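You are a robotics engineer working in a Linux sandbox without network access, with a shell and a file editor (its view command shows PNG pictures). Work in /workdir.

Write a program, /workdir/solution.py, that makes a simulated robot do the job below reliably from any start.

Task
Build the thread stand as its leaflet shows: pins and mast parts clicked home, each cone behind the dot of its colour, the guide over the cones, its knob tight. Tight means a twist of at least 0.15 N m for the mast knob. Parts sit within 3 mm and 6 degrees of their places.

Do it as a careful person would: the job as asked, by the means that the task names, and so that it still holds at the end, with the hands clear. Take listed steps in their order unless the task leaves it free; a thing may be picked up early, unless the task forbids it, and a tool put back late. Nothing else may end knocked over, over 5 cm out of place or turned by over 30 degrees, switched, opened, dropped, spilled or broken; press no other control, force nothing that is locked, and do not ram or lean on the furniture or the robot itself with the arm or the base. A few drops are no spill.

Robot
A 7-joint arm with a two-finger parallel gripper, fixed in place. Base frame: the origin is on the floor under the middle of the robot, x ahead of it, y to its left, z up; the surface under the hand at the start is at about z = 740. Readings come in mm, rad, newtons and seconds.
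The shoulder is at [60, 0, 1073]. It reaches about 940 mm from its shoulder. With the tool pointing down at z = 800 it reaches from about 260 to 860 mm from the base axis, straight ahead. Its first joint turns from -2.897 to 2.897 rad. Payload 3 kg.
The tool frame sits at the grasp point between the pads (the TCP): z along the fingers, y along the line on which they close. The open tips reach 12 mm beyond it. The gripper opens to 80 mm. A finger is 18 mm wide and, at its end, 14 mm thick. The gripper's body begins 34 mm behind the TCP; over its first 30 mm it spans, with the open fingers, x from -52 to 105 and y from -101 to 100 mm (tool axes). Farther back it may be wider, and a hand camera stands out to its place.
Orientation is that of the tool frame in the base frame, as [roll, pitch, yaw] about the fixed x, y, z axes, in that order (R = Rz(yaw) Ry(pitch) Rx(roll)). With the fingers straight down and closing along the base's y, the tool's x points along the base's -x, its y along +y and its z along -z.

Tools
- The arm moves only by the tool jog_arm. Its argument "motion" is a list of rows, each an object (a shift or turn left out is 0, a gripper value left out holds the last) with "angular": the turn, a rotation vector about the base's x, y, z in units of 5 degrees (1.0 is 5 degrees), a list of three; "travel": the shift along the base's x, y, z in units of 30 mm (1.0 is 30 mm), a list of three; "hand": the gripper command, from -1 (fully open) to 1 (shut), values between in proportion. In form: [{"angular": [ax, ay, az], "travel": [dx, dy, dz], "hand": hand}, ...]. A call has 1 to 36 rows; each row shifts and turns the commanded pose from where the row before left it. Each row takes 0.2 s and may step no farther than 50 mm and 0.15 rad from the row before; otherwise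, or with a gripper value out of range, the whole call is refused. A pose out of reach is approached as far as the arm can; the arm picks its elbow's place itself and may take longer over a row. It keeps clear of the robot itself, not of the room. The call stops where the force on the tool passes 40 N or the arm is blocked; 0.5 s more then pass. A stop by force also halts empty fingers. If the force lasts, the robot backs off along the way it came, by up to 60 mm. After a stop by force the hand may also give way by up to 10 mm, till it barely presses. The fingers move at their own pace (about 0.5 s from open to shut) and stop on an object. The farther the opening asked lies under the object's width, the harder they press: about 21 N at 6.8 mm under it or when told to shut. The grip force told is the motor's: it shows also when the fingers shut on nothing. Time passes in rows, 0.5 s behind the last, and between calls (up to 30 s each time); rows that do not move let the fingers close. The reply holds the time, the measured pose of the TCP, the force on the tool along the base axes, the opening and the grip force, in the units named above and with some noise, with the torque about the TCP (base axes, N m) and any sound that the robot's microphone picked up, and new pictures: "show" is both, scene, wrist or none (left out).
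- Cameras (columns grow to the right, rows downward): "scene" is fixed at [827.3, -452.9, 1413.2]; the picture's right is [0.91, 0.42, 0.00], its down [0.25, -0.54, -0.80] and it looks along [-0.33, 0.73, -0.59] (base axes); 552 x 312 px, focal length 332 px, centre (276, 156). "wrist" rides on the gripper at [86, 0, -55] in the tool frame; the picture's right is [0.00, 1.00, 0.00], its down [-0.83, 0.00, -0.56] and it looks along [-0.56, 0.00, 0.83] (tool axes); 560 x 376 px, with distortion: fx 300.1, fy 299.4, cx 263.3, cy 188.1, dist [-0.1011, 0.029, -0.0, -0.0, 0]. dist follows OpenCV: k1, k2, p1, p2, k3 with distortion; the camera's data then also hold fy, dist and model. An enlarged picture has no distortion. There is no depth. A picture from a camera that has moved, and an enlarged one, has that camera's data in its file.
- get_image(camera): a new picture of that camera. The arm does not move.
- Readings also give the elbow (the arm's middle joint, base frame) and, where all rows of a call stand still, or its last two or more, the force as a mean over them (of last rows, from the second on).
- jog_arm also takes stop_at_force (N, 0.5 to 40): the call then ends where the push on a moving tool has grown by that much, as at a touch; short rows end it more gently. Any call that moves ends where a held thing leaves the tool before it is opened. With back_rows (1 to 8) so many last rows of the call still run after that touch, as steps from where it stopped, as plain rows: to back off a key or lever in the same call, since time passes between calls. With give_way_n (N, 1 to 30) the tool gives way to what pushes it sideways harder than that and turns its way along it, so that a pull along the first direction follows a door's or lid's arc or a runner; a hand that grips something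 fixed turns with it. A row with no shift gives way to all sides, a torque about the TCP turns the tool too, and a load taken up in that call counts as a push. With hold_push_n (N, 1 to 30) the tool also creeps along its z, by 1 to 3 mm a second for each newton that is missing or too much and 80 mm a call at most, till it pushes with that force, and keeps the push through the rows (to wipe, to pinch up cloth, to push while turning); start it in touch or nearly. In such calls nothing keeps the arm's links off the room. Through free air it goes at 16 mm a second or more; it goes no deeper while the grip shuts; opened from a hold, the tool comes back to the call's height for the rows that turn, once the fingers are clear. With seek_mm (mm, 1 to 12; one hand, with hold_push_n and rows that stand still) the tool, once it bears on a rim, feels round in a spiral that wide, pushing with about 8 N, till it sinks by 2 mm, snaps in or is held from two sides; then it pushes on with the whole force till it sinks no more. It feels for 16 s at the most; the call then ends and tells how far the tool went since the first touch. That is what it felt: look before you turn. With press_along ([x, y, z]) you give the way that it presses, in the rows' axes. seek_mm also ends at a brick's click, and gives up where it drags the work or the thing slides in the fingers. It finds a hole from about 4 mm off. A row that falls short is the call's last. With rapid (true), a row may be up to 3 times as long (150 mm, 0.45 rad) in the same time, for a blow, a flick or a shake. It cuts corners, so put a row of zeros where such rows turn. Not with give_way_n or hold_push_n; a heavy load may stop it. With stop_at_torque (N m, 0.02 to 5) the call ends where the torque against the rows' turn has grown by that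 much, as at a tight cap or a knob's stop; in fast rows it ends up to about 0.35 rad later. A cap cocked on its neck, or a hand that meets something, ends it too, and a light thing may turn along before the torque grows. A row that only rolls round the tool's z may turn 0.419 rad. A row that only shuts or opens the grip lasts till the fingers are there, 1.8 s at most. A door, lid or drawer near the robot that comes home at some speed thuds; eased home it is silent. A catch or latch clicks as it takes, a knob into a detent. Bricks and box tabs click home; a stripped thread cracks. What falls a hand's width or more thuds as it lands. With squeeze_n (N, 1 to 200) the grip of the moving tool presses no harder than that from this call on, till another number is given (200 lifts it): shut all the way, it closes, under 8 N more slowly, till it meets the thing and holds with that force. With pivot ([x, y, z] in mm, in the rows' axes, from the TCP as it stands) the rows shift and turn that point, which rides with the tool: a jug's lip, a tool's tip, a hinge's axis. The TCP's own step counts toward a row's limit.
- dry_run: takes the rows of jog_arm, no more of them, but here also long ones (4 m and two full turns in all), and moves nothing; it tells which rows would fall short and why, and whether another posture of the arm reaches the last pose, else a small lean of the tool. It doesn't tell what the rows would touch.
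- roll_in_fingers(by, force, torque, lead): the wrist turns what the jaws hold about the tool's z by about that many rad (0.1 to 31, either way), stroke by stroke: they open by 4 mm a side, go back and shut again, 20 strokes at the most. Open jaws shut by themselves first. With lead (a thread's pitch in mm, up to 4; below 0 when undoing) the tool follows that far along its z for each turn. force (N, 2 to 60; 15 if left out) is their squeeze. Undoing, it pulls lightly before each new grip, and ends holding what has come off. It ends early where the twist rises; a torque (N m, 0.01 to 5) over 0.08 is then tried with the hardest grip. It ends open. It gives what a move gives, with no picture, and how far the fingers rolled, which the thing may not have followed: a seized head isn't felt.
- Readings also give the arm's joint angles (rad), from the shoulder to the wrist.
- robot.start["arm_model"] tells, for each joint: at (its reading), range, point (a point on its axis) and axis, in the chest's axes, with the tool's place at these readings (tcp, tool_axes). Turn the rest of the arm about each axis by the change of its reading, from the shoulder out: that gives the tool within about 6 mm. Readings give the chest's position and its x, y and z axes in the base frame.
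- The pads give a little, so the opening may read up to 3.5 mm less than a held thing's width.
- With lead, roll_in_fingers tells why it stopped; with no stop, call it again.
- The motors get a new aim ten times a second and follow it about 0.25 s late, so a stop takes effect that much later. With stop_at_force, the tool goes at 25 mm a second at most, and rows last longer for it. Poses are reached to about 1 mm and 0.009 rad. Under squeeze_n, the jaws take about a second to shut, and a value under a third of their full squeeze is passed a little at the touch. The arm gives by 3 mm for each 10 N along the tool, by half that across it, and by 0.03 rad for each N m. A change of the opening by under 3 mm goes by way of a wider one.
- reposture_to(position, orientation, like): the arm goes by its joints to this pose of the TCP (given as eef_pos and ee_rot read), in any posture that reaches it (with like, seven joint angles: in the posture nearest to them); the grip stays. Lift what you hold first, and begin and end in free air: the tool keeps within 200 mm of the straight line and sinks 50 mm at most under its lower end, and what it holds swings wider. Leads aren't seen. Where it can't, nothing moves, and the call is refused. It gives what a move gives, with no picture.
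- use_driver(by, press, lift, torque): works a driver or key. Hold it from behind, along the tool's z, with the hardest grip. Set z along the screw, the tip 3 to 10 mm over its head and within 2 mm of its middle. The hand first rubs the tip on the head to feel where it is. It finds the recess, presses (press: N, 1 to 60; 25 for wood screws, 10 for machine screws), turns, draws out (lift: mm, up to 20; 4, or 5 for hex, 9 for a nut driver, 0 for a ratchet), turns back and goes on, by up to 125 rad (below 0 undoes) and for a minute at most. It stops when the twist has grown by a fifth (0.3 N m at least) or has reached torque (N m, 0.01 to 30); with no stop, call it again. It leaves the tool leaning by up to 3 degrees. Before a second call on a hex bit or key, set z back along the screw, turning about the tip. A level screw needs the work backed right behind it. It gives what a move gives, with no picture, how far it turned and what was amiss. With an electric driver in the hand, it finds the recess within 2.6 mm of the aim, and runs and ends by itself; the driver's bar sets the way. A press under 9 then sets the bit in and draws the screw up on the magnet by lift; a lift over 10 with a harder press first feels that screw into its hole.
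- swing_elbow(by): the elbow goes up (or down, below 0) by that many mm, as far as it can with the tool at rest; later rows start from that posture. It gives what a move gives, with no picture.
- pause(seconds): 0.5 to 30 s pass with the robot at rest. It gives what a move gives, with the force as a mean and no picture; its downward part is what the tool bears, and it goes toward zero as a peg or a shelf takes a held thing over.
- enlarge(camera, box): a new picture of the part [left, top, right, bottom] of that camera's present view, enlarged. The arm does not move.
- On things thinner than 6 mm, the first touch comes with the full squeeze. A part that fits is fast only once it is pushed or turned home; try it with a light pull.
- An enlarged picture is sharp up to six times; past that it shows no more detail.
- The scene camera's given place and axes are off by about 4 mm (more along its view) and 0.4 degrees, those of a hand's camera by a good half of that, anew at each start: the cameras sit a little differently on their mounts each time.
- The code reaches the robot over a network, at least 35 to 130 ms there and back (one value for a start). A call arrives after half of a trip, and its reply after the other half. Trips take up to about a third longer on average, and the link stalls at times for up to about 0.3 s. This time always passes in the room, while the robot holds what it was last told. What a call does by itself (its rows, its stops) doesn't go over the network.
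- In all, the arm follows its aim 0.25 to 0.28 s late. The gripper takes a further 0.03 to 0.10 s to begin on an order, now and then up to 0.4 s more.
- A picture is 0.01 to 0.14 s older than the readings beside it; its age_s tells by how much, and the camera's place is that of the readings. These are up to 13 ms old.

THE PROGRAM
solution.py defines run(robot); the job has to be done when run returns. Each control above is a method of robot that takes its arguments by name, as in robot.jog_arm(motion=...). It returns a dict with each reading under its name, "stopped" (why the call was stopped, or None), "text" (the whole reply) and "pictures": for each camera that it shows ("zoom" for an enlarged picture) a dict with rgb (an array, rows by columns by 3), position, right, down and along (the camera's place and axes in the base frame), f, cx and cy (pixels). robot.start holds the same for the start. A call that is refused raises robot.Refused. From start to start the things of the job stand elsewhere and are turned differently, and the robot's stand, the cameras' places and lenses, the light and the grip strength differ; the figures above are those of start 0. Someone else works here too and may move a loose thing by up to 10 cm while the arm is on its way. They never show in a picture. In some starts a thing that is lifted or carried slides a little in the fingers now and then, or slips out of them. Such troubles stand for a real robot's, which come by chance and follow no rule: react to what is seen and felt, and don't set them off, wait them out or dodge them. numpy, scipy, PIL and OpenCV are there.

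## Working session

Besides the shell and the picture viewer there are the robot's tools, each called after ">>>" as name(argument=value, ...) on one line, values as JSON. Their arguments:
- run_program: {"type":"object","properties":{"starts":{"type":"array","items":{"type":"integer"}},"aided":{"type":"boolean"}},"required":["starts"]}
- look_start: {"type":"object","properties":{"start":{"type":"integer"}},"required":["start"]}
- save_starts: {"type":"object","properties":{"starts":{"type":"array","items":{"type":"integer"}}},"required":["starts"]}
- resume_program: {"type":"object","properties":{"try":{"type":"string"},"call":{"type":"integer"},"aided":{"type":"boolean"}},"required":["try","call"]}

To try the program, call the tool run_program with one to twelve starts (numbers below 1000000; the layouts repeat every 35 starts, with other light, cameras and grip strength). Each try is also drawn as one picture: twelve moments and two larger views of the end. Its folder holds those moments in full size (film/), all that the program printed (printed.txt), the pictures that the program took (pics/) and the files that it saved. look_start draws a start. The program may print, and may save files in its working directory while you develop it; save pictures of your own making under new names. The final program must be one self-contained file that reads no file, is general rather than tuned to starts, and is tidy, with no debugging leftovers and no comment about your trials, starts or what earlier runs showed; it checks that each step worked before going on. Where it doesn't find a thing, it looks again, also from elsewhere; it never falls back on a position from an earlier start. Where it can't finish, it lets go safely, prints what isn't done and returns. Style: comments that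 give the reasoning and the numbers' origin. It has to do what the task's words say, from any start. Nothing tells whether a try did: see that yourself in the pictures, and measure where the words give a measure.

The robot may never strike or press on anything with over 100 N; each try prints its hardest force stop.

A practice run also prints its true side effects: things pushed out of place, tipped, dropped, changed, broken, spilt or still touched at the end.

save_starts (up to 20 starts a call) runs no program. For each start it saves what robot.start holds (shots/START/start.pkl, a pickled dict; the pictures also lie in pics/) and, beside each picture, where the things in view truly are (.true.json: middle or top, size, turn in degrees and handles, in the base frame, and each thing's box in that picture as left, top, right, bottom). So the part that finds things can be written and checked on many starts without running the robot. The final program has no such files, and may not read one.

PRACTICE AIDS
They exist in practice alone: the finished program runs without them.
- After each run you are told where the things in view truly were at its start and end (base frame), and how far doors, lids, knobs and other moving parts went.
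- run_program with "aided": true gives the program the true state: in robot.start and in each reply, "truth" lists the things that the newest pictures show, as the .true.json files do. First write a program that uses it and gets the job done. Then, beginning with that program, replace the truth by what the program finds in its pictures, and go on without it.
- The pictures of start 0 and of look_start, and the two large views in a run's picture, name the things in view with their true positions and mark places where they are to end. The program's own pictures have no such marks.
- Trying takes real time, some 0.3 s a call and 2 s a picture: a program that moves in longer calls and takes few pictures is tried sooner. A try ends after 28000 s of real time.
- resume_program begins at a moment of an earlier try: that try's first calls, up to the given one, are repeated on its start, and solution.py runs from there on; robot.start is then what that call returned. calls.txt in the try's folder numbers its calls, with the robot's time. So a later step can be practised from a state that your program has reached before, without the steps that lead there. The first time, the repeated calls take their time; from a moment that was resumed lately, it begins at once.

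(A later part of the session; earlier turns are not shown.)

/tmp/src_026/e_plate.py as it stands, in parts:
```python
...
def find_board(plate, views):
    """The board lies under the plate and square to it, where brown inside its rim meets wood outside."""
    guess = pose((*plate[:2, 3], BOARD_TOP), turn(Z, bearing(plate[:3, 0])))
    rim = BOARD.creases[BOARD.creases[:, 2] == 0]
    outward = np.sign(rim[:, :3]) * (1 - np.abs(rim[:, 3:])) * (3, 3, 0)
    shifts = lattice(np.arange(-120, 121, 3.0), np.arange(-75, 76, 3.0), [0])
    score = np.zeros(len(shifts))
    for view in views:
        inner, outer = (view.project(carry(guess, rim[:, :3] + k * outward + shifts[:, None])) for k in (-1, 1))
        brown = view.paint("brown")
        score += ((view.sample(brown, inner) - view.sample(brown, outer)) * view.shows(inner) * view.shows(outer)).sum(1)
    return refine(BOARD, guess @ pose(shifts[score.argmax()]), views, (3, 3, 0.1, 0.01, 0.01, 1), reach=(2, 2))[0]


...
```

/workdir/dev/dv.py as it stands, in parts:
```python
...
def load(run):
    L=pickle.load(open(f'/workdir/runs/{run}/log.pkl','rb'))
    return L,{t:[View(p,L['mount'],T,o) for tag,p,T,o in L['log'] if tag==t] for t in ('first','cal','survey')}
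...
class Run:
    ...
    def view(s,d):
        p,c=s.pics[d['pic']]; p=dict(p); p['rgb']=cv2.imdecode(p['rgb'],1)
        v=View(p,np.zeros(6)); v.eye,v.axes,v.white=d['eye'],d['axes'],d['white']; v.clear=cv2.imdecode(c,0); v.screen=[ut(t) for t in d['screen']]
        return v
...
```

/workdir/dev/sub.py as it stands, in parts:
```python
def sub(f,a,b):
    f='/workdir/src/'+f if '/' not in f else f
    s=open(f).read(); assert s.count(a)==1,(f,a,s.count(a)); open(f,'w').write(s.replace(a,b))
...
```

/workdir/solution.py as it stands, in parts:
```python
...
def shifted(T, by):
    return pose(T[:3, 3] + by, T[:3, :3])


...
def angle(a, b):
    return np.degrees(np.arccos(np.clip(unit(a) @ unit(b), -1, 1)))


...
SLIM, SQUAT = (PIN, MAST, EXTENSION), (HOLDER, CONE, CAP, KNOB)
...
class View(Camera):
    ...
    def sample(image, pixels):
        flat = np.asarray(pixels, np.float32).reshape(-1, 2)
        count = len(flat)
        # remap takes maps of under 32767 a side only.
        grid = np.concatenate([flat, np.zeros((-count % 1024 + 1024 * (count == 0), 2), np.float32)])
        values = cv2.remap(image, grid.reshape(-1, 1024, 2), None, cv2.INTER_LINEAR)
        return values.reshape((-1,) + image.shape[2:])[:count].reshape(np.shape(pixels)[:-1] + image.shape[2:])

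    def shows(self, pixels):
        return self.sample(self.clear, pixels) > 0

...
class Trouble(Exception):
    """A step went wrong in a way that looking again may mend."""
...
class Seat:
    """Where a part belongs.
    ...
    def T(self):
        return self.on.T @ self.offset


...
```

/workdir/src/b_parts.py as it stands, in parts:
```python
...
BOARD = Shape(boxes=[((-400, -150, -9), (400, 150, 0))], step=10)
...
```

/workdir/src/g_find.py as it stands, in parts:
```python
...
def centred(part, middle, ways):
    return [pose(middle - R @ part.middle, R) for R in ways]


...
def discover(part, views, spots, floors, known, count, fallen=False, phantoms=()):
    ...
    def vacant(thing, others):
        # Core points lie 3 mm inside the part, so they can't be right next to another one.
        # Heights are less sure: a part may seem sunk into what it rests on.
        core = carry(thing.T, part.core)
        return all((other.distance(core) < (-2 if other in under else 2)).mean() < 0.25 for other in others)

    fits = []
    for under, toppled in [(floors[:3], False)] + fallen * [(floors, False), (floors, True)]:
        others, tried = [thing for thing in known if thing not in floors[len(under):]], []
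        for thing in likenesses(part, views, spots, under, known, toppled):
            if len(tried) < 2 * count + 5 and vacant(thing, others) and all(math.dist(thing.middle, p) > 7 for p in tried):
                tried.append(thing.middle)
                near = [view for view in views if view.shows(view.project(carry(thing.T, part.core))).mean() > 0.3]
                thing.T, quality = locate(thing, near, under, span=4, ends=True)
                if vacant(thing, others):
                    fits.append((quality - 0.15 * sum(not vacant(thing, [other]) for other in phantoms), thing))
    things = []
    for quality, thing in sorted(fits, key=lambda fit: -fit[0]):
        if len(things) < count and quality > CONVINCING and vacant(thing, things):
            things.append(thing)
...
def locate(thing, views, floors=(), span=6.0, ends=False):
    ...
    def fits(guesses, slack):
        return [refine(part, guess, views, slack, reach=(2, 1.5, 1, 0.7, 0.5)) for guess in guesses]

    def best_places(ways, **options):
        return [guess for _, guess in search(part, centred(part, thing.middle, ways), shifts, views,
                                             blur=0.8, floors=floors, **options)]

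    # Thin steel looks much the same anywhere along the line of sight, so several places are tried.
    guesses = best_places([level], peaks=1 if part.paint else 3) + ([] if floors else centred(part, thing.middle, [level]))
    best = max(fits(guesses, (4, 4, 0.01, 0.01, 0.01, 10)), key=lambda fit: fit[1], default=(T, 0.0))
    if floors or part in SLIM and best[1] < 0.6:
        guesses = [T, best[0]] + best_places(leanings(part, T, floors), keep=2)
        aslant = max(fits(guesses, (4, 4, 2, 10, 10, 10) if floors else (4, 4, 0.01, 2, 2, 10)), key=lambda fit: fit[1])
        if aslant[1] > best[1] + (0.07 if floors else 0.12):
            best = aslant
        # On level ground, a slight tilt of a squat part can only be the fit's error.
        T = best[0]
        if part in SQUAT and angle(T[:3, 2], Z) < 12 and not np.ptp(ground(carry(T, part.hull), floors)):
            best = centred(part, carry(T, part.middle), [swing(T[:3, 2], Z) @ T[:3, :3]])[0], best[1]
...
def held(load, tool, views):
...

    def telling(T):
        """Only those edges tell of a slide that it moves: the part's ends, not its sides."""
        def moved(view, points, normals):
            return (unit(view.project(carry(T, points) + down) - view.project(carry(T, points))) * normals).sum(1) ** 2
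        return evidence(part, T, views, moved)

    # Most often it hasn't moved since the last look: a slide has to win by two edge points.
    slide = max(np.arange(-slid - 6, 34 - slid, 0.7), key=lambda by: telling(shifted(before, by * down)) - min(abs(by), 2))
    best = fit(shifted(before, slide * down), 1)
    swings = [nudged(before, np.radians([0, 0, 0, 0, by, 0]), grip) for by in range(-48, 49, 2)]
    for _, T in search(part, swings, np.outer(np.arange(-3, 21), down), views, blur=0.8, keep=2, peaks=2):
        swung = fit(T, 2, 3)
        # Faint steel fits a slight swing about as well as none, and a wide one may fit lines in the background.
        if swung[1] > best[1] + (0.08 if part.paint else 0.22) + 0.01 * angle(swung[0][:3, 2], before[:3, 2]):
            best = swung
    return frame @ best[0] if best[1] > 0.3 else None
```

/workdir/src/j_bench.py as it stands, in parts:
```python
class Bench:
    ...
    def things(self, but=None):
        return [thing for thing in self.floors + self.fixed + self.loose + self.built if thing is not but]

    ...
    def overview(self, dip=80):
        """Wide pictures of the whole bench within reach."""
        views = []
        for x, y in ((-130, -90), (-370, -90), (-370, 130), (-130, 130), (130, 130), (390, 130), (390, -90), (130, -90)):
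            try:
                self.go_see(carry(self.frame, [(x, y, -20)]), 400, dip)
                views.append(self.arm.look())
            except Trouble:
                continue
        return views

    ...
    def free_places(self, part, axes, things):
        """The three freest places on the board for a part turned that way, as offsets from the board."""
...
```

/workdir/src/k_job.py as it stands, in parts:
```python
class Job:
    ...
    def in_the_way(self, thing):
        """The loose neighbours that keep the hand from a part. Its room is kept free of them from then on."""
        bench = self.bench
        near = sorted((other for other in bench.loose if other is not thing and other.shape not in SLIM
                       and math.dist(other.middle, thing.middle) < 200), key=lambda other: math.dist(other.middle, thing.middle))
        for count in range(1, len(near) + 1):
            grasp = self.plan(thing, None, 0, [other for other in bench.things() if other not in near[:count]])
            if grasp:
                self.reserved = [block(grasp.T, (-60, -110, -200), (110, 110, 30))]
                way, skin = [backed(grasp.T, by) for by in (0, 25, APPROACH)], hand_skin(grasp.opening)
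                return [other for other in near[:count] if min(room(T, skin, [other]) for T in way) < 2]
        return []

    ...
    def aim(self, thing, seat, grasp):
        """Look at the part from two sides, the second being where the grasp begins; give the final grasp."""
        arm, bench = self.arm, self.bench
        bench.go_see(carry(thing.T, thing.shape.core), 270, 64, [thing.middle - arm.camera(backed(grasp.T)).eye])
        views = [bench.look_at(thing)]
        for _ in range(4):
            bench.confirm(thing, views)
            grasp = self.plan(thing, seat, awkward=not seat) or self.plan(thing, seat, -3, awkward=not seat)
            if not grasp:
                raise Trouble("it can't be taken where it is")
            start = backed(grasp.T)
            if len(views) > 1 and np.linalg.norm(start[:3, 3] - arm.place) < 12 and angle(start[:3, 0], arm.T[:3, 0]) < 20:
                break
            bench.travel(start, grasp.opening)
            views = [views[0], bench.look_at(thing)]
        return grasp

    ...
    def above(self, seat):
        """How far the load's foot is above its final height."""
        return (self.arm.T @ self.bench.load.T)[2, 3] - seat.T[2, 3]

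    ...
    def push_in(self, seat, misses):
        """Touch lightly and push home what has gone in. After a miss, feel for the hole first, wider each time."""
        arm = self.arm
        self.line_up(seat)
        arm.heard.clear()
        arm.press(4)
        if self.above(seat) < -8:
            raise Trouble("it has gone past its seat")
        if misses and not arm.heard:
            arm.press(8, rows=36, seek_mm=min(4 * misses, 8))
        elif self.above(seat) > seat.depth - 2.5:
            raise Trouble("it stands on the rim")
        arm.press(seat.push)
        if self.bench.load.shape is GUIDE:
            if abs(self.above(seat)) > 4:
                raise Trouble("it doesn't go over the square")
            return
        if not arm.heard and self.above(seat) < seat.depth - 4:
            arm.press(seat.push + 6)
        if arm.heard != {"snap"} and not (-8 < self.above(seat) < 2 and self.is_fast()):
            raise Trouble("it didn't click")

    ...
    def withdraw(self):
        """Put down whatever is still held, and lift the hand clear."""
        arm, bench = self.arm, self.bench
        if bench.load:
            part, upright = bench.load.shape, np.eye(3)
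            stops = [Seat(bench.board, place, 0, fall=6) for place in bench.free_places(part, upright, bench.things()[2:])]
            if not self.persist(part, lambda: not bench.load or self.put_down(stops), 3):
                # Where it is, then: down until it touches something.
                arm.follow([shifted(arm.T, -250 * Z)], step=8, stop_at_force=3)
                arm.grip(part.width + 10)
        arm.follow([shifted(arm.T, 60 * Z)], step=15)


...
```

```bash
cd /workdir; cat > /tmp/e2.py <<'E'
exec(open('/workdir/dev/sub.py').read())
sub('k_job.py','''        if self.above(seat) < -8:
            raise Trouble("it has gone past its seat")
''','')
sub('k_job.py','''        if not arm.heard and self.above(seat) < seat.depth - 4:''','''        if not arm.heard and -8 < self.above(seat) < seat.depth - 4:''')
sub('e_plate.py','''        score += ((view.sample(brown, inner) - view.sample(brown, outer)) * view.shows(inner) * view.shows(outer)).sum(1)
''','''        shown = view.shows(inner) & view.shows(outer)
        score += ((view.sample(brown, inner) - view.sample(brown, outer)) * shown).sum(1)
''')
sub('g_find.py','''            if len(tried) < 2 * count + 5 and vacant(thing, others) and all(math.dist(thing.middle, p) > 7 for p in tried):
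''','''            new = all(math.dist(thing.middle, middle) > 7 for middle in tried)
            if new and len(tried) < 2 * count + 5 and vacant(thing, others):
''')
sub('g_find.py','''    guesses = best_places([level], peaks=1 if part.paint else 3) + ([] if floors else centred(part, thing.middle, [level]))
''','''    guesses = best_places([level], peaks=1 if part.paint else 3)
    guesses += [] if floors else centred(part, thing.middle, [level])
''')
sub('g_find.py','''    slide = max(np.arange(-slid - 6, 34 - slid, 0.7), key=lambda by: telling(shifted(before, by * down)) - min(abs(by), 2))
''','''    slide = max(np.arange(-slid - 6, 34 - slid, 0.7),
                key=lambda by: telling(shifted(before, by * down)) - min(abs(by), 2))
''')
sub('j_bench.py','''        for x, y in ((-130, -90), (-370, -90), (-370, 130), (-130, 130), (130, 130), (390, 130), (390, -90), (130, -90)):
''','''        for x, y in ((-130, -90), (-370, -90), (-370, 130), (-130, 130),
                     (130, 130), (390, 130), (390, -90), (130, -90)):
''')
sub('k_job.py','''        near = sorted((other for other in bench.loose if other is not thing and other.shape not in SLIM
                       and math.dist(other.middle, thing.middle) < 200), key=lambda other: math.dist(other.middle, thing.middle))
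''','''        gaps = {other: math.dist(other.middle, thing.middle) for other in bench.loose if other.shape not in SLIM}
        near = sorted((other for other in gaps if other is not thing and gaps[other] < 200), key=gaps.get)
''')
sub('k_job.py','''            if len(views) > 1 and np.linalg.norm(start[:3, 3] - arm.place) < 12 and angle(start[:3, 0], arm.T[:3, 0]) < 20:
''','''            if len(views) > 1 and math.dist(start[:3, 3], arm.place) < 12 and angle(start[:3, 0], arm.T[:3, 0]) < 20:
''')
sub('k_job.py','''            part, upright = bench.load.shape, np.eye(3)
            stops = [Seat(bench.board, place, 0, fall=6) for place in bench.free_places(part, upright, bench.things()[2:])]
''','''            part = bench.load.shape
            places = bench.free_places(part, np.eye(3), bench.things()[2:])
            stops = [Seat(bench.board, place, 0, fall=6) for place in places]
''')
E
python3 /tmp/e2.py; awk 'length>120{print FILENAME": "FNR": "$0}' src/*; cat dev/build.py; python3 dev/build.py dev/hooks.py; python3 -m pyflakes solution.py 2>&1 | head; python3 -c "import ast;ast.parse(open('/workdir/solution.py').read())"; sed -n 70,90p src/e_plate.py
```

```text
import glob,sys
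src=''.join(open(f).read() for f in sorted(glob.glob('/workdir/src/[a-y]*.py')))
head=open('/workdir/src/0_head.txt').read() if glob.glob('/workdir/src/0_head.txt') else ''
for extra in sys.argv[1:]: src+='\n\n'+open(extra).read()
open('/workdir/solution.py','w').write(head+src.rstrip()+'\n')
python3.13: No module named pyflakes
    return white * np.exp(max(0, red - blue - 0.35) * np.array([0.5, 0, -0.5]))


def find_board(plate, views):
    """The board lies under the plate and square to it, where brown inside its rim meets wood outside."""
    guess = pose((*plate[:2, 3], BOARD_TOP), turn(Z, bearing(plate[:3, 0])))
    rim = BOARD.creases[BOARD.creases[:, 2] == 0]
    outward = np.sign(rim[:, :3]) * (1 - np.abs(rim[:, 3:])) * (3, 3, 0)
    shifts = lattice(np.arange(-120, 121, 3.0), np.arange(-75, 76, 3.0), [0])
    score = np.zeros(len(shifts))
    for view in views:
        inner, outer = (view.project(carry(guess, rim[:, :3] + k * outward + shifts[:, None])) for k in (-1, 1))
        brown = view.paint("brown")
        shown = view.shows(inner) & view.shows(outer)
        score += ((view.sample(brown, inner) - view.sample(brown, outer)) * shown).sum(1)
    return refine(BOARD, guess @ pose(shifts[score.argmax()]), views, (3, 3, 0.1, 0.01, 0.01, 1), reach=(2, 2))[0]


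def find_rack(rack, board, views, known):
    """A pale rack stands on the board and along it, where nothing else does; None if it doesn't show."""
    places = lattice(*[np.arange(a, b, 2.5) for a, b in zip(BOARD.low - rack.low, BOARD.high - rack.high)][:2], [0])
```

>>> run_program(starts=[20,21,22,23,24,25,26,27], aided=false)

```text
start 20: the program ran to its end; ended at 1109 s after 700 calls; force stops 0; side effects: none; picture: runs/027_start20/film.png
truly, at the start (base frame, mm): cone holder middle [842.0, 178.0, 757.0], turned -142.0 degrees; yellow thread cone middle [342.0, 354.0, 786.0], turned -45.0 degrees; spool cap middle [327.0, 558.0, 753.0], turned 11.0 degrees; cone holder middle [623.0, -25.0, 766.0], turned 20.0 degrees; green thread cone middle [339.0, 477.0, 786.0], turned -45.0 degrees; spool cap middle [262.0, 493.0, 755.0], turned 132.0 degrees; cone holder middle [793.0, -115.0, 763.0], turned 50.0 degrees; red thread cone middle [394.0, 397.0, 786.0], turned 43.0 degrees; spool cap middle [260.0, 255.0, 755.0], turned 16.0 degrees; cone holder middle [884.0, -23.0, 763.0], turned 42.0 degrees; blue thread cone middle [279.0, 417.0, 786.0], turned -45.0 degrees; spool cap middle [198.0, 531.0, 746.0], turned -108.0 degrees; thread guide middle [432.0, 111.0, 756.0], turned -45.0 degrees; spool pin middle [719.0, 115.0, 810.0], turned -45.0 degrees; spool pin middle [754.0, 80.0, 810.0], turned -45.0 degrees; spool pin middle [790.0, 45.0, 810.0], turned -45.0 degrees
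truly, at the end (base frame, mm): cone holder middle [548.0, 181.0, 790.0], turned -112.0 degrees; yellow thread cone middle [455.0, 275.0, 814.0], turned -63.0 degrees; spool cap middle [595.0, 133.0, 858.0], turned -38.0 degrees; cone holder middle [455.0, 274.0, 790.0], turned 53.0 degrees; green thread cone middle [501.0, 228.0, 814.0], turned -35.0 degrees; spool cap middle [501.0, 227.0, 858.0], turned 89.0 degrees; cone holder middle [502.0, 227.0, 790.0], turned 64.0 degrees; red thread cone middle [547.0, 182.0, 814.0], turned 24.0 degrees; spool cap middle [455.0, 273.0, 858.0], turned -35.0 degrees; cone holder middle [595.0, 134.0, 790.0], turned 162.0 degrees; blue thread cone middle [596.0, 134.0, 814.0], turned -97.0 degrees; spool cap middle [548.0, 180.0, 858.0], turned -159.0 degrees; thread guide middle [544.0, 224.0, 970.0], turned -47.0 degrees; spool pin middle [455.0, 274.0, 816.0], turned 13.0 degrees; spool pin middle [501.0, 227.0, 816.0], turned -29.0 degrees; spool pin middle [548.0, 180.0, 816.0], turned -26.0 degrees
The thread stand is built.

start 21: the program ran to its end; ended at 1162 s after 773 calls; force stops 0; side effects: none; picture: runs/027_start21/film.png
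truly, at the start (base frame, mm): cone holder middle [607.0, -6.0, 766.0], turned 83.0 degrees; yellow thread cone middle [307.0, 530.0, 786.0], turned -45.0 degrees; spool cap middle [144.0, 577.0, 755.0], turned 125.0 degrees; cone holder middle [807.0, 344.0, 757.0], turned -166.0 degrees; green thread cone middle [303.0, 654.0, 786.0], turned -45.0 degrees; spool cap middle [227.0, 361.0, 753.0], turned 70.0 degrees; cone holder middle [680.0, 112.0, 766.0], turned 93.0 degrees; red thread cone middle [367.0, 590.0, 786.0], turned -45.0 degrees; spool cap middle [369.0, 731.0, 746.0], turned 76.0 degrees; cone holder middle [918.0, 161.0, 757.0], turned 164.0 degrees; blue thread cone middle [244.0, 581.0, 786.0], turned -177.0 degrees; spool cap middle [196.0, 500.0, 755.0], turned 104.0 degrees; thread guide middle [373.0, 237.0, 756.0], turned 148.0 degrees; spool pin middle [684.0, 292.0, 810.0], turned -45.0 degrees; spool pin middle [719.0, 257.0, 810.0], turned -45.0 degrees; spool pin middle [754.0, 221.0, 810.0], turned -45.0 degrees
truly, at the end (base frame, mm): cone holder middle [420.0, 451.0, 790.0], turned 164.0 degrees; yellow thread cone middle [421.0, 451.0, 814.0], turned -63.0 degrees; spool cap middle [513.0, 357.0, 858.0], turned 85.0 degrees; cone holder middle [513.0, 357.0, 790.0], turned -105.0 degrees; green thread cone middle [465.0, 404.0, 814.0], turned -79.0 degrees; spool cap middle [419.0, 451.0, 858.0], turned 28.0 degrees; cone holder middle [466.0, 404.0, 790.0], turned 87.0 degrees; red thread cone middle [513.0, 357.0, 814.0], turned -61.0 degrees; spool cap middle [559.0, 310.0, 858.0], turned 36.0 degrees; cone holder middle [560.0, 311.0, 790.0], turned -159.0 degrees; blue thread cone middle [561.0, 311.0, 814.0], turned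 161.0 degrees; spool cap middle [466.0, 404.0, 858.0], turned 81.0 degrees; thread guide middle [510.0, 401.0, 970.0], turned -45.0 degrees; spool pin middle [420.0, 451.0, 817.0], turned -26.0 degrees; spool pin middle [466.0, 404.0, 817.0], turned -27.0 degrees; spool pin middle [513.0, 357.0, 817.0], turned -14.0 degrees
The thread stand is built.

start 22: the program ran to its end; ended at 1202 s after 854 calls; force stops 0; side effects: none; picture: runs/027_start22/film.png
truly, at the start (base frame, mm): cone holder middle [772.0, -58.0, 764.0], turned 128.0 degrees; yellow thread cone middle [387.0, 455.0, 786.0], turned 80.0 degrees; spool cap middle [537.0, 499.0, 751.0], turned 154.0 degrees; cone holder middle [697.0, 76.0, 766.0], turned 134.0 degrees; green thread cone middle [374.0, 583.0, 786.0], turned -45.0 degrees; spool cap middle [545.0, 649.0, 746.0], turned 106.0 degrees; cone holder middle [823.0, -7.0, 764.0], turned 27.0 degrees; red thread cone middle [438.0, 520.0, 786.0], turned -45.0 degrees; spool cap middle [269.0, 333.0, 755.0], turned 163.0 degrees; cone holder middle [671.0, 152.0, 766.0], turned -53.0 degrees; blue thread cone middle [314.0, 523.0, 786.0], turned -45.0 degrees; spool cap middle [238.0, 610.0, 746.0], turned 138.0 degrees; thread guide middle [468.0, 217.0, 756.0], turned -45.0 degrees; spool pin middle [754.0, 221.0, 810.0], turned -45.0 degrees; spool pin middle [790.0, 186.0, 810.0], turned -45.0 degrees; spool pin middle [825.0, 151.0, 810.0], turned -45.0 degrees
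truly, at the end (base frame, mm): cone holder middle [583.0, 287.0, 790.0], turned 128.0 degrees; yellow thread cone middle [489.0, 380.0, 814.0], turned 78.0 degrees; spool cap middle [584.0, 287.0, 858.0], turned 140.0 degrees; cone holder middle [537.0, 333.0, 790.0], turned 165.0 degrees; green thread cone middle [536.0, 334.0, 814.0], turned -64.0 degrees; spool cap middle [630.0, 240.0, 858.0], turned 78.0 degrees; cone holder middle [630.0, 240.0, 790.0], turned 26.0 degrees; red thread cone middle [583.0, 286.0, 814.0], turned -63.0 degrees; spool cap middle [490.0, 380.0, 858.0], turned 145.0 degrees; cone holder middle [490.0, 379.0, 790.0], turned 66.0 degrees; blue thread cone middle [630.0, 240.0, 814.0], turned -102.0 degrees; spool cap middle [537.0, 333.0, 858.0], turned 96.0 degrees; thread guide middle [580.0, 330.0, 970.0], turned -47.0 degrees; spool pin middle [490.0, 380.0, 817.0], turned 27.0 degrees; spool pin middle [537.0, 333.0, 817.0], turned -31.0 degrees; spool pin middle [584.0, 286.0, 817.0], turned -29.0 degrees
The thread stand is built.

start 23: the program ran to its end; ended at 1109 s after 749 calls; force stops 0; side effects: none; picture: runs/027_start23/film.png
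truly, at the start (base frame, mm): cone holder middle [783.0, 366.0, 757.0], turned -163.0 degrees; yellow thread cone middle [286.0, 552.0, 786.0], turned -156.0 degrees; spool cap middle [66.0, 521.0, 752.0], turned 106.0 degrees; cone holder middle [756.0, 126.0, 762.0], turned 99.0 degrees; green thread cone middle [268.0, 689.0, 786.0], turned -45.0 degrees; spool cap middle [369.0, 217.0, 752.0], turned 31.0 degrees; cone holder middle [482.0, 194.0, 766.0], turned -122.0 degrees; red thread cone middle [332.0, 626.0, 786.0], turned -45.0 degrees; spool cap middle [134.0, 429.0, 746.0], turned 139.0 degrees; cone holder middle [620.0, 70.0, 766.0], turned -61.0 degrees; blue thread cone middle [208.0, 629.0, 786.0], turned -45.0 degrees; spool cap middle [237.0, 315.0, 746.0], turned -96.0 degrees; thread guide middle [362.0, 324.0, 756.0], turned -45.0 degrees; spool pin middle [648.0, 328.0, 810.0], turned -45.0 degrees; spool pin middle [684.0, 292.0, 810.0], turned -45.0 degrees; spool pin middle [719.0, 257.0, 810.0], turned -45.0 degrees
truly, at the end (base frame, mm): cone holder middle [524.0, 346.0, 790.0], turned -160.0 degrees; yellow thread cone middle [385.0, 486.0, 814.0], turned -160.0 degrees; spool cap middle [524.0, 346.0, 858.0], turned 56.0 degrees; cone holder middle [477.0, 392.0, 790.0], turned 135.0 degrees; green thread cone middle [430.0, 439.0, 814.0], turned -131.0 degrees; spool cap middle [431.0, 439.0, 858.0], turned 1.0 degrees; cone holder middle [384.0, 486.0, 790.0], turned -97.0 degrees; red thread cone middle [477.0, 393.0, 814.0], turned -63.0 degrees; spool cap middle [477.0, 392.0, 858.0], turned 107.0 degrees; cone holder middle [431.0, 439.0, 790.0], turned 19.0 degrees; blue thread cone middle [525.0, 347.0, 814.0],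 turned -96.0 degrees; spool cap middle [385.0, 486.0, 858.0], turned -130.0 degrees; thread guide middle [474.0, 437.0, 970.0], turned -47.0 degrees; spool pin middle [384.0, 486.0, 816.0], turned -12.0 degrees; spool pin middle [431.0, 439.0, 817.0], turned -42.0 degrees; spool pin middle [477.0, 392.0, 817.0], turned -20.0 degrees
The thread stand is built.

start 24: the program ran to its end; ended at 833 s after 570 calls; force stops 0; side effects: none; picture: runs/027_start24/film.png
truly, at the start (base frame, mm): cone holder middle [834.0, 361.0, 757.0], turned 124.0 degrees; yellow thread cone middle [307.0, 601.0, 786.0], turned -45.0 degrees; spool cap middle [196.0, 733.0, 752.0], turned 29.0 degrees; cone holder middle [725.0, 174.0, 766.0], turned -169.0 degrees; green thread cone middle [303.0, 725.0, 786.0], turned -45.0 degrees; spool cap middle [284.0, 529.0, 755.0], turned -119.0 degrees; cone holder middle [462.0, 185.0, 763.0], turned 84.0 degrees; red thread cone middle [383.0, 658.0, 786.0], turned 154.0 degrees; spool cap middle [271.0, 376.0, 751.0], turned 115.0 degrees; cone holder middle [539.0, 258.0, 766.0], turned 85.0 degrees; blue thread cone middle [249.0, 650.0, 786.0], turned 83.0 degrees; spool cap middle [188.0, 454.0, 746.0], turned -17.0 degrees; thread guide middle [397.0, 359.0, 756.0], turned -45.0 degrees; spool pin middle [684.0, 363.0, 810.0], turned -45.0 degrees; spool pin middle [719.0, 328.0, 810.0], turned -45.0 degrees; spool pin middle [754.0, 292.0, 810.0], turned -45.0 degrees
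truly, at the end (base frame, mm): cone holder middle [862.0, 412.0, 757.0], turned 123.0 degrees; yellow thread cone middle [307.0, 601.0, 786.0], turned -45.0 degrees; spool cap middle [196.0, 733.0, 752.0], turned 29.0 degrees; cone holder middle [513.0, 428.0, 790.0], turned 179.0 degrees; green thread cone middle [303.0, 725.0, 786.0], turned -45.0 degrees; spool cap middle [284.0, 529.0, 755.0], turned -119.0 degrees; cone holder middle [419.0, 522.0, 790.0], turned 116.0 degrees; red thread cone middle [383.0, 658.0, 786.0], turned 154.0 degrees; spool cap middle [271.0, 376.0, 751.0], turned 115.0 degrees; cone holder middle [465.0, 475.0, 790.0], turned 109.0 degrees; blue thread cone middle [250.0, 650.0, 786.0], turned 83.0 degrees; spool cap middle [188.0, 454.0, 746.0], turned -17.0 degrees; thread guide middle [397.0, 359.0, 756.0], turned -45.0 degrees; spool pin middle [419.0, 522.0, 817.0], turned -20.0 degrees; spool pin middle [465.0, 475.0, 817.0], turned -44.0 degrees; spool pin middle [513.0, 428.0, 817.0], turned -26.0 degrees
cone holder: it is not where it was
cone holder: none is found that can be taken
cone holder: none is found that can be taken
cone holder: none is found that can be taken
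cone holder: none is found that can be taken
cone holder: none is found that can be taken
cone holder: none is found that can be taken
cone holder: none is found that can be taken
cone holder: none is found that can be taken
cone holder: none is found that can be taken
cone holder: none is found that can be taken
cone holder: none is found that can be taken
cone holder: none is found that can be taken
cone holder: none is found that can be taken
Not done: the cone holder could not be seated. Still to be fitted: con

start 25: the program ran to its end; ended at 1059 s after 732 calls; force stops 0; side effects: none; picture: runs/027_start25/film.png
truly, at the start (base frame, mm): cone holder middle [747.0, 339.0, 757.0], turned -36.0 degrees; yellow thread cone middle [236.0, 530.0, 786.0], turned -45.0 degrees; spool cap middle [88.0, 571.0, 755.0], turned -86.0 degrees; cone holder middle [771.0, 137.0, 762.0], turned 110.0 degrees; green thread cone middle [233.0, 677.0, 786.0], turned 87.0 degrees; spool cap middle [208.0, 458.0, 755.0], turned 126.0 degrees; cone holder middle [658.0, 57.0, 766.0], turned 153.0 degrees; red thread cone middle [296.0, 590.0, 786.0], turned -45.0 degrees; spool cap middle [170.0, 391.0, 755.0], turned -125.0 degrees; cone holder middle [614.0, -7.0, 763.0], turned 11.0 degrees; blue thread cone middle [192.0, 596.0, 786.0], turned 92.0 degrees; spool cap middle [194.0, 735.0, 751.0], turned 149.0 degrees; thread guide middle [326.0, 288.0, 756.0], turned -45.0 degrees; spool pin middle [613.0, 292.0, 810.0], turned -45.0 degrees; spool pin middle [648.0, 257.0, 810.0], turned -45.0 degrees; spool pin middle [684.0, 221.0, 810.0], turned -45.0 degrees
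truly, at the end (base frame, mm): cone holder middle [488.0, 310.0, 790.0], turned -27.0 degrees; yellow thread cone middle [347.0, 451.0, 814.0], turned -49.0 degrees; spool cap middle [441.0, 357.0, 858.0], turned -126.0 degrees; cone holder middle [442.0, 357.0, 790.0], turned 110.0 degrees; green thread cone middle [395.0, 405.0, 814.0], turned 96.0 degrees; spool cap middle [395.0, 403.0, 858.0], turned 103.0 degrees; cone holder middle [395.0, 404.0, 790.0], turned -155.0 degrees; red thread cone middle [442.0, 357.0, 814.0], turned -80.0 degrees; spool cap middle [349.0, 451.0, 858.0], turned -138.0 degrees; cone holder middle [348.0, 451.0, 790.0], turned 55.0 degrees; blue thread cone middle [487.0, 310.0, 814.0], turned 69.0 degrees; spool cap middle [488.0, 311.0, 858.0], turned 105.0 degrees; thread guide middle [438.0, 401.0, 970.0], turned -47.0 degrees; spool pin middle [489.0, 311.0, 817.0], turned -31.0 degrees; black mast middle [457.0, 419.0, 821.0], turned -46.0 degrees; mast extension middle [457.0, 419.0, 925.0], turned 44.0 degrees
The thread stand is built.

start 26: the program ran to its end; ended at 1416 s after 857 calls; force stops 0; side effects: none; picture: runs/027_start26/film.png
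truly, at the start (base frame, mm): cone holder middle [564.0, 124.0, 766.0], turned 120.0 degrees; yellow thread cone middle [284.0, 489.0, 786.0], turned -162.0 degrees; spool cap middle [130.0, 536.0, 755.0], turned 170.0 degrees; cone holder middle [856.0, 166.0, 757.0], turned -13.0 degrees; green thread cone middle [268.0, 619.0, 786.0], turned -45.0 degrees; spool cap middle [560.0, 409.0, 751.0], turned 112.0 degrees; cone holder middle [619.0, 51.0, 766.0], turned -17.0 degrees; red thread cone middle [347.0, 541.0, 786.0], turned -33.0 degrees; spool cap middle [231.0, 683.0, 755.0], turned 54.0 degrees; cone holder middle [705.0, 12.0, 763.0], turned -41.0 degrees; blue thread cone middle [208.0, 559.0, 786.0], turned -45.0 degrees; spool cap middle [498.0, 458.0, 754.0], turned 21.0 degrees; thread guide middle [379.0, 226.0, 756.0], turned 120.0 degrees; spool pin middle [648.0, 257.0, 810.0], turned -45.0 degrees; spool pin middle [684.0, 221.0, 810.0], turned -45.0 degrees; spool pin middle [719.0, 186.0, 810.0], turned -45.0 degrees
truly, at the end (base frame, mm): cone holder middle [384.0, 415.0, 790.0], turned 180.0 degrees; yellow thread cone middle [383.0, 414.0, 814.0], turned -169.0 degrees; spool cap middle [478.0, 322.0, 858.0], turned 128.0 degrees; cone holder middle [477.0, 322.0, 790.0], turned 54.0 degrees; green thread cone middle [432.0, 369.0, 814.0], turned -41.0 degrees; spool cap middle [431.0, 369.0, 858.0], turned -140.0 degrees; cone holder middle [524.0, 276.0, 790.0], turned 60.0 degrees; red thread cone middle [477.0, 322.0, 814.0], turned -57.0 degrees; spool cap middle [523.0, 276.0, 858.0], turned 26.0 degrees; cone holder middle [431.0, 369.0, 790.0], turned 3.0 degrees; blue thread cone middle [523.0, 276.0, 814.0], turned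 -82.0 degrees; spool cap middle [384.0, 416.0, 858.0], turned 137.0 degrees; thread guide middle [474.0, 366.0, 970.0], turned -46.0 degrees; black mast middle [492.0, 383.0, 821.0], turned -45.0 degrees; mast extension middle [492.0, 383.0, 925.0], turned 45.0 degrees; mast knob middle [492.0, 383.0, 986.0], turned -51.0 degrees
cone holder: stopped in row 15: the held thing left the tool; the comm
The thread stand is built.

start 27: the program ran to its end; ended at 1118 s after 763 calls; force stops 0; side effects: none; picture: runs/027_start27/film.png
truly, at the start (base frame, mm): cone holder middle [704.0, -430.0, 757.0], turned -112.0 degrees; yellow thread cone middle [492.0, 58.0, 786.0], turned -90.0 degrees; spool cap middle [642.0, 11.0, 746.0], turned -6.0 degrees; cone holder middle [464.0, -417.0, 766.0], turned 2.0 degrees; green thread cone middle [577.0, 148.0, 786.0], turned -90.0 degrees; spool cap middle [302.0, -218.0, 746.0], turned 27.0 degrees; cone holder middle [463.0, -533.0, 766.0], turned 37.0 degrees; red thread cone middle [577.0, 58.0, 786.0], turned -90.0 degrees; spool cap middle [627.0, -50.0, 753.0], turned 89.0 degrees; cone holder middle [307.0, -559.0, 763.0], turned 103.0 degrees; blue thread cone middle [492.0, 148.0, 786.0], turned -90.0 degrees; spool cap middle [540.0, 227.0, 753.0], turned 24.0 degrees; thread guide middle [385.0, -177.0, 756.0], turned -90.0 degrees; spool pin middle [590.0, -377.0, 810.0], turned -90.0 degrees; spool pin middle [590.0, -427.0, 810.0], turned -90.0 degrees; spool pin middle [590.0, -477.0, 810.0], turned -90.0 degrees
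truly, at the end (base frame, mm): cone holder middle [515.0, -275.0, 790.0], turned -163.0 degrees; yellow thread cone middle [515.0, -78.0, 814.0], turned -106.0 degrees; spool cap middle [515.0, -276.0, 858.0], turned -33.0 degrees; cone holder middle [515.0, -78.0, 790.0], turned 61.0 degrees; green thread cone middle [516.0, -144.0, 814.0], turned -125.0 degrees; spool cap middle [515.0, -79.0, 858.0], turned 62.0 degrees; cone holder middle [515.0, -211.0, 790.0], turned 71.0 degrees; red thread cone middle [515.0, -212.0, 814.0], turned -127.0 degrees; spool cap middle [515.0, -211.0, 858.0], turned 130.0 degrees; cone holder middle [516.0, -144.0, 790.0], turned 150.0 degrees; blue thread cone middle [515.0, -275.0, 814.0], turned -131.0 degrees; spool cap middle [516.0, -144.0, 858.0], turned 1.0 degrees; thread guide middle [543.0, -176.0, 970.0], turned -92.0 degrees; spool pin middle [515.0, -78.0, 816.0], turned -31.0 degrees; spool pin middle [515.0, -144.0, 817.0], turned -76.0 degrees; spool pin middle [515.0, -210.0, 817.0], turned -72.0 degrees
The thread stand is built.
```

```bash
cd /workdir; grep -vE "target" runs/027_start24/trace.txt | cut -c1-170 | awk '!/NONE/ || n++<10' | head -120 | grep -vE "PIN|press|snap|plan [0-9]+ pin" | head -70
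```

```text
  [40 42s] discover 0 guide False 1/1 [(4, -132, -18, 0)] [83, 69, 69, 58] 92s
  [40 42s] discover 1 cone False 4/4 [(-307, -31, 13, 0), (-322, 61, 12, 0), (-218, 70, 12, 0), (-232, -24, 12, 0)] [81, 80, 78, 72, 68, 56, 24] 14s
  [40 42s] discover 2 cone holder False 4/4 [(175, -102, -7, 0), (172, -209, -11, 15), (311, 179, -16, 0), (366, -30, -7, 0)] [64, 64, 64, 59, 58, 53, 33] 25s
  [40 42s] discover 3 cap False 4/4 [(-196, -92, -19, 0), (-97, -209, -23, 18), (-211, -213, -28, 0), (-403, -10, -22, 27)] [80, 80, 78, 73, 35, 32, 24] 32s
  [40 42s] discover 4 knob False 1/1 [(-151, -115, -19, 0)] [73, 42, 32, 30] 13s
  [40 42s] plan 6 cone holder 0.0  None NONE 0.6s
== 0 pin None cpu 62
  [56 89s] held 13 q64/73 foot [ -9.   -0.1 101.1] d [-0.8 -0.6 -1. ] turn 0.5 w8.4
  [58 92s] SHORT row 1 [0.74, 0.49, 0.27, 1.84, -0.25, 0.91, -0.69]
  [63 96s] held 14 q78/80 foot [ -9.4   0.1 101.2] d [-0.5  0.2  0.1] turn 0.3 w8.4
  [67 99s] held 16 q68/70 foot [ -9.3   0.1 101.2] d [ 0.2 -0.1  0. ] turn 0.1 w8.4
== 1 pin None cpu 64
  [89 129s] held 24 q86/88 foot [  7.2   0.3 103.1] d [-0.5  0.4  0.9] turn 0.5 w8.7
  [91 131s] SHORT row 1 [0.58, 0.48, 0.31, 1.84, -0.13, 0.91, -2.46]
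  [96 135s] held 25 q79/82 foot [  7.    0.5 103.2] d [-0.2  0.2  0.1] turn 0.1 w8.7
  [100 138s] held 27 q79/82 foot [  7.3   0.5 103.3] d [ 0.3 -0.   0.1] turn 0.2 w8.7
== 2 pin None cpu 68
  [126 173s] held 35 q73/76 foot [  0.3   0.  102.5] d [-0.6  0.5  0.3] turn 0.3 w8.4
  [132 180s] held 36 q75/83 foot [ -1.1   0.3 102.5] d [-1.3  0.3 -0. ] turn 0.8 w8.4
  [140 187s] held 38 q72/82 foot [ -1.4   0.6 102.3] d [-0.3  0.3 -0.2] turn 0.3 w8.4
  [153 204s] plan 42 cone holder 0 AWK None roll 142 tilt 16 side -5 pitch -15 open 80 6.2s
== 3 pin None cpu 79
  [171 234s] held 52 q83/83 foot [ -1.   -0.5 102.6] d [-0.5 -0.2  0.8] turn 0.4 w8.3
  [177 241s] held 53 q79/82 foot [ -1.1  -0.8 102.4] d [-0.1 -0.3 -0.2] turn 0.3 w8.3
  [181 244s] held 55 q77/77 foot [ -0.8  -0.9 102.5] d [ 0.2 -0.1  0.1] turn 0.1 w8.3
== 4 cone holder None cpu 82
  [197 266s] locate 58 HOLDER 1 q0.71 [ 172.8 -204.9  -27. ] d [-0.2 -0.6  0. ] tilt 14.7
  [200 271s] locate 60 HOLDER 1 q0.74 [ 172.5 -204.5  -26.2] d [0.1 0.5 0.8] tilt 15.1
  [200 271s] locate 61 HOLDER 2 q0.71 [ 172.5 -204.9  -26.1] d [-0.3 -0.3  0.1] tilt 14.8
  [212 285s] held 63 q39/53 foot [-4.2 -1.1 21.6] d [-0.1 -1.3 -0.5] turn 0.2 w29.0
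  [220 292s] held 64 q60/69 foot [-5.1 -0.8 22.4] d [-0.9  0.3  0.7] turn 1.8 w29.0
  [235 309s] locate 66 HOLDER 1 q0.69 [-96.5  -1.2  -1.2] d [-0.5  0.3  0. ] tilt 0.0
== 5 cone holder None cpu 84
  [238 314s] locate 68 HOLDER 1 q0.71 [ 175.1 -102.2  -24.4] d [-0.1  0.4  0. ] tilt 0.0
  [241 318s] locate 70 HOLDER 1 q0.72 [ 175.1 -102.2  -24.4] d [-0.  -0.1 -0. ] tilt 0.0
  [241 318s] locate 71 HOLDER 2 q0.73 [ 175.1 -102.2  -24.4] d [0. 0. 0.] tilt 0.0
  [253 332s] held 73 q29/55 foot [-0.3  0.3 20.4] d [ 0.   0.7 -1.2] turn 0.1 w30.0
  [259 339s] held 74 q61/67 foot [-0.4  0.6 20.7] d [-0.   0.3  0.3] turn 0.1 w30.0
  [268 350s] locate 76 HOLDER 1 q0.70 [-30.6  -2.   -1.1] d [-0.4 -0.   0. ] tilt 0.0
== 6 cone holder None cpu 89
  [271 355s] locate 78 HOLDER 1 q0.69 [366.1 -30.5 -24.2] d [-0.4 -0.1  0. ] tilt 0.0
  [274 360s] locate 80 HOLDER 1 q0.71 [365.7 -29.7 -24.2] d [ 0.2  0.9 -0. ] tilt 0.0
  [274 360s] locate 81 HOLDER 2 q0.69 [366.4 -30.2 -23.3] d [ 0.2 -0.9  0.9] tilt 0.0
  [282 371s] held 83 q44/61 foot [ 3.3 -0.1 22.7] d [0.1 0.  0.5] turn 0.1 w29.6
  [290 380s] held 84 q35/74 foot [ 3.1  0.1 21.8] d [-0.2  0.2 -0.9] turn 0.1 w29.6
  [305 397s] locate 86 HOLDER 1 q0.64 [35.9 -0.4 -1. ] d [ 0.9  0.4 -0. ] tilt 0.0
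== 7 cone holder None cpu 94
  [305 397s] plan 88 cone holder 0  None NONE 0.2s
  [305 397s] plan 89 cone holder 0 AWK None roll 36 tilt 16 side -5 pitch 15 open 80 6.5s
  [308 406s] locate 90 HOLDER 1 q0.68 [311.1 178.3 -33.2] d [ 0.1 -0.3  0. ] tilt 0.0
  [308 406s] plan 91 cone holder 0.0 AWK None roll -35 tilt 16 side 5 pitch 15 open 80 4.6s
  [311 414s] locate 92 HOLDER 1 q0.00 [311.1 178.3 -33.2] d [0. 0. 0.] tilt 0.0
cone holder: it is not where it was
  [323 434s] discover 93 cone holder True 1/1 [(295, 235, -16, 0)] [64, 64, 24, 22] 7s
  [323 434s] plan 95 cone holder 0  None NONE 0.1s
  [323 434s] plan 96 cone holder 0 AWK None NONE 3.0s
  [323 434s] plan 98 cone holder -3  None NONE 0.1s
  [326 444s] locate 100 HOLDER 1 q0.64 [294.9 234.4 -33.2] d [-0.  -0.1 -0. ] tilt 0.0
  [329 447s] locate 101 HOLDER 1 q0.65 [294.6 234.7 -33.2] d [0.  0.4 0. ] tilt 0.0
  [329 447s] locate 102 HOLDER 2 q0.60 [294.8 234.5 -33.2] d [-0.  -0.3  0. ] tilt 0.0
  [332 453s] locate 109 HOLDER 1 q0.65 [294.9 234.6 -33.2] d [ 0.1 -0.  -0. ] tilt 0.0
  [335 455s] locate 110 HOLDER 1 q0.64 [295.1 234.4 -33.2] d [ 0.  -0.3  0. ] tilt 0.0
  [335 455s] locate 111 HOLDER 2 q0.61 [295.  234.4 -33.2] d [-0.   0.1  0. ] tilt 0.0
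cone holder: none is found that can be taken
  [341 464s] locate 118 HOLDER 1 q0.62 [295.2 234.4 -33.2] d [ 0.1 -0.2 -0. ] tilt 0.0
  [344 467s] locate 119 HOLDER 1 q0.65 [295.1 234.8 -33.2] d [0.3 0.4 0. ] tilt 0.0
```

View /workdir/runs/027_start24/film.png

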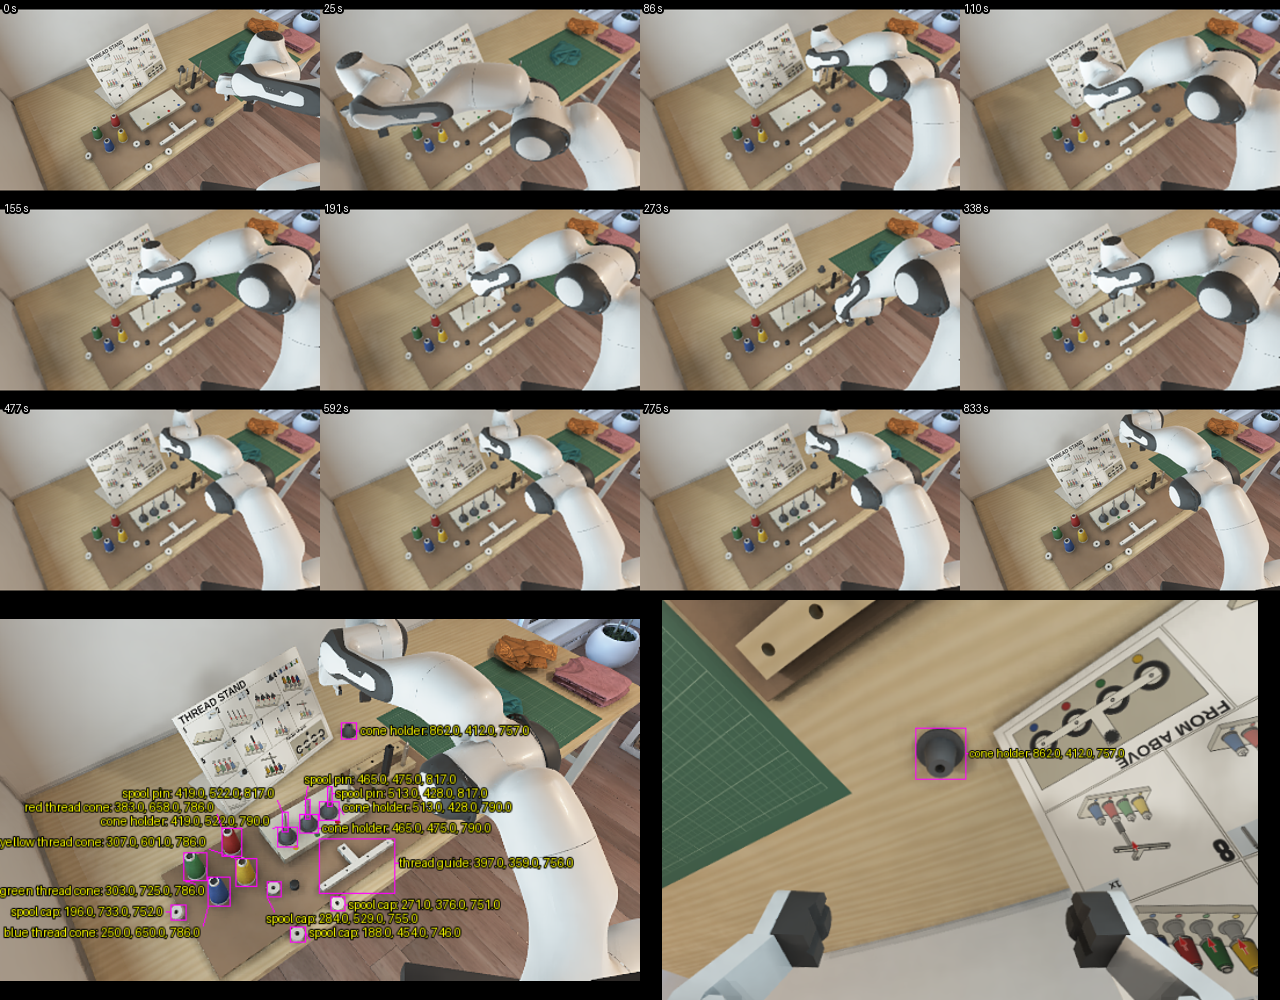

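```bash
cd /workdir; cat /tmp/p4.py | head -30; grep -c "not where it was" runs/02[0-4]_start*/trace.txt runs/027_start*/trace.txt | grep -v ":0"; grep -h "AWK" runs/027_start*/trace.txt | grep -v NONE | cut -c1-120; for s in 20 21 22 23 25 26 27; do echo $s $(grep -c "BOARD roll" runs/027_start$s/trace.txt) $(grep skew runs/027_start$s/trace.txt | cut -c1-40) $(grep "== 19" runs/027_start$s/trace.txt); done
```

```text
exec(open('/workdir/dev/dv.py').read())
class FA:
    T=pose((500,0,1100),FINGERS_DOWN); opening=80
def job_at(R,i):
    e=R.log[i]; j=Job.__new__(Job); j.arm=FA(); j.bench=b=Bench(j.arm); j.avoid=[]; j.reserved=[]; j.troubles=(Trouble,)
    b.frame=R.frame; b.floors=fl=[ut(t) for t in e['floors']]; b.board,b.plate=fl[1],fl[2]
    th=ut(e['thing'])
    for t in [th]+[ut(t) for t in e['others']]:
        if t.shape in PARTS: (b.built if t.doubt==.5 else b.loose).append(t)
        elif t.shape not in (PLATE,BOARD,PIN_RACK,MAST_RACK) and abs(t.shape.low[0]+212)<1: b.fixed.append(t)
    j.steps=j.leaflet(); return j,th,e["seat"] and useat(e["seat"])
def one(a):
    s,i=a; R=Run('022_start%d'%s); j,th,seat=job_at(R,i); t=time.time(); rel=lambda p:carry(np.linalg.inv(R.frame),p).round(); n=0
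    for thing,st,g in j.moves([th],seat):
        n+=1
        if g: break
    print(s,i,th.shape.name,rel(th.middle),n,'%.0fs'%(time.time()-t),*(('NONE',) if not g else ('seat' if st is seat else ('stop',rel(st.T[:3,3]),round(angle(st.T[:3,2],Z))),g.way,g.grounded,'tilt %.0f'%angle(g.T[:3,2],-Z))),flush=True)
from multiprocessing import Pool
if __name__=='__main__':
  with Pool(2) as p: p.map(one,[(1,13),(1,36),(1,82),(1,118),(2,13),(2,37),(2,59),(3,42),(3,79),(5,13),(5,44),(5,66),(5,105)],1)
runs/022_start1/trace.txt:4
runs/022_start2/trace.txt:1
runs/022_start3/trace.txt:1
runs/022_start5/trace.txt:1
runs/023_start1/trace.txt:4
runs/023_start6/trace.txt:1
runs/024_start0/trace.txt:1
runs/024_start14/trace.txt:4
runs/024_start16/trace.txt:1
runs/024_start18/trace.txt:1
runs/024_start4/trace.txt:1
runs/027_start24/trace.txt:1
  [159 206s] plan 45 cone holder 0 AWK None roll 86 tilt 11 side -10 pitch 5 open 44 9.1s
  [159 206s] plan 47 cone holder 0 AWK None roll 34 tilt 25 side -5 pitch 25 open 80 4.4s
  [261 346s] plan 86 cone holder 0 AWK None roll 86 tilt 11 side -10 pitch 5 open 44 7.9s
  [264 356s] plan 88 cone holder 0.0 AWK None roll 89 tilt 11 side -10 pitch 5 open 44 10.0s
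  [267 369s] plan 91 cone holder 0.0 AWK None roll 89 tilt 11 side -10 pitch 5 open 44 10.0s
  [313 439s] plan 105 cone holder 0 AWK None roll 34 tilt 25 side -5 pitch 25 open 80 2.5s
  [316 446s] plan 107 cone holder 0.0 AWK None roll 34 tilt 25 side -5 pitch 25 open 80 4.1s
  [319 453s] plan 110 cone holder 0.0 AWK None roll 35 tilt 30 side 0 pitch 30 open 80 2.9s
  [153 204s] plan 42 cone holder 0 AWK None roll 142 tilt 16 side -5 pitch -15 open 80 6.2s
  [305 397s] plan 89 cone holder 0 AWK None roll 36 tilt 16 side -5 pitch 15 open 80 6.5s
  [308 406s] plan 91 cone holder 0.0 AWK None roll -35 tilt 16 side 5 pitch 15 open 80 4.6s
  [370 547s] plan 121 cone holder 0 AWK None roll 100 tilt 0 side 0 pitch 0 open 80 20.1s
  [373 572s] plan 123 cone holder 0.0 AWK None roll -50 tilt 5 side 0 pitch 5 open 80 23.8s
  [376 597s] plan 126 cone holder 0.0 AWK None roll -80 tilt 0 side 0 pitch 0 open 80 26.4s
  [379 623s] plan 129 cone holder 0.0 AWK None roll -79 tilt 0 side 0 pitch 0 open 80 24.1s
20 0 [699 1106s] skew -2.0 q0.72 [] == 19 knob None cpu 112
21 0 [772 1160s] skew -0.0 q0.55 [] == 19 knob None cpu 175
22 3 [853 1200s] skew -2.3 q0.67 [] == 19 knob None cpu 124
23 0 [748 1107s] skew -1.8 q0.66 [] == 19 knob None cpu 120
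25 0 [731 1057s] skew -2.1 q0.70 [] == 19 knob None cpu 118
26 6 [856 1414s] skew -1.2 q0.72 [] == 19 knob None cpu 230
27 3 [762 1116s] skew -2.5 q0.66 [] == 19 knob None cpu 114
```

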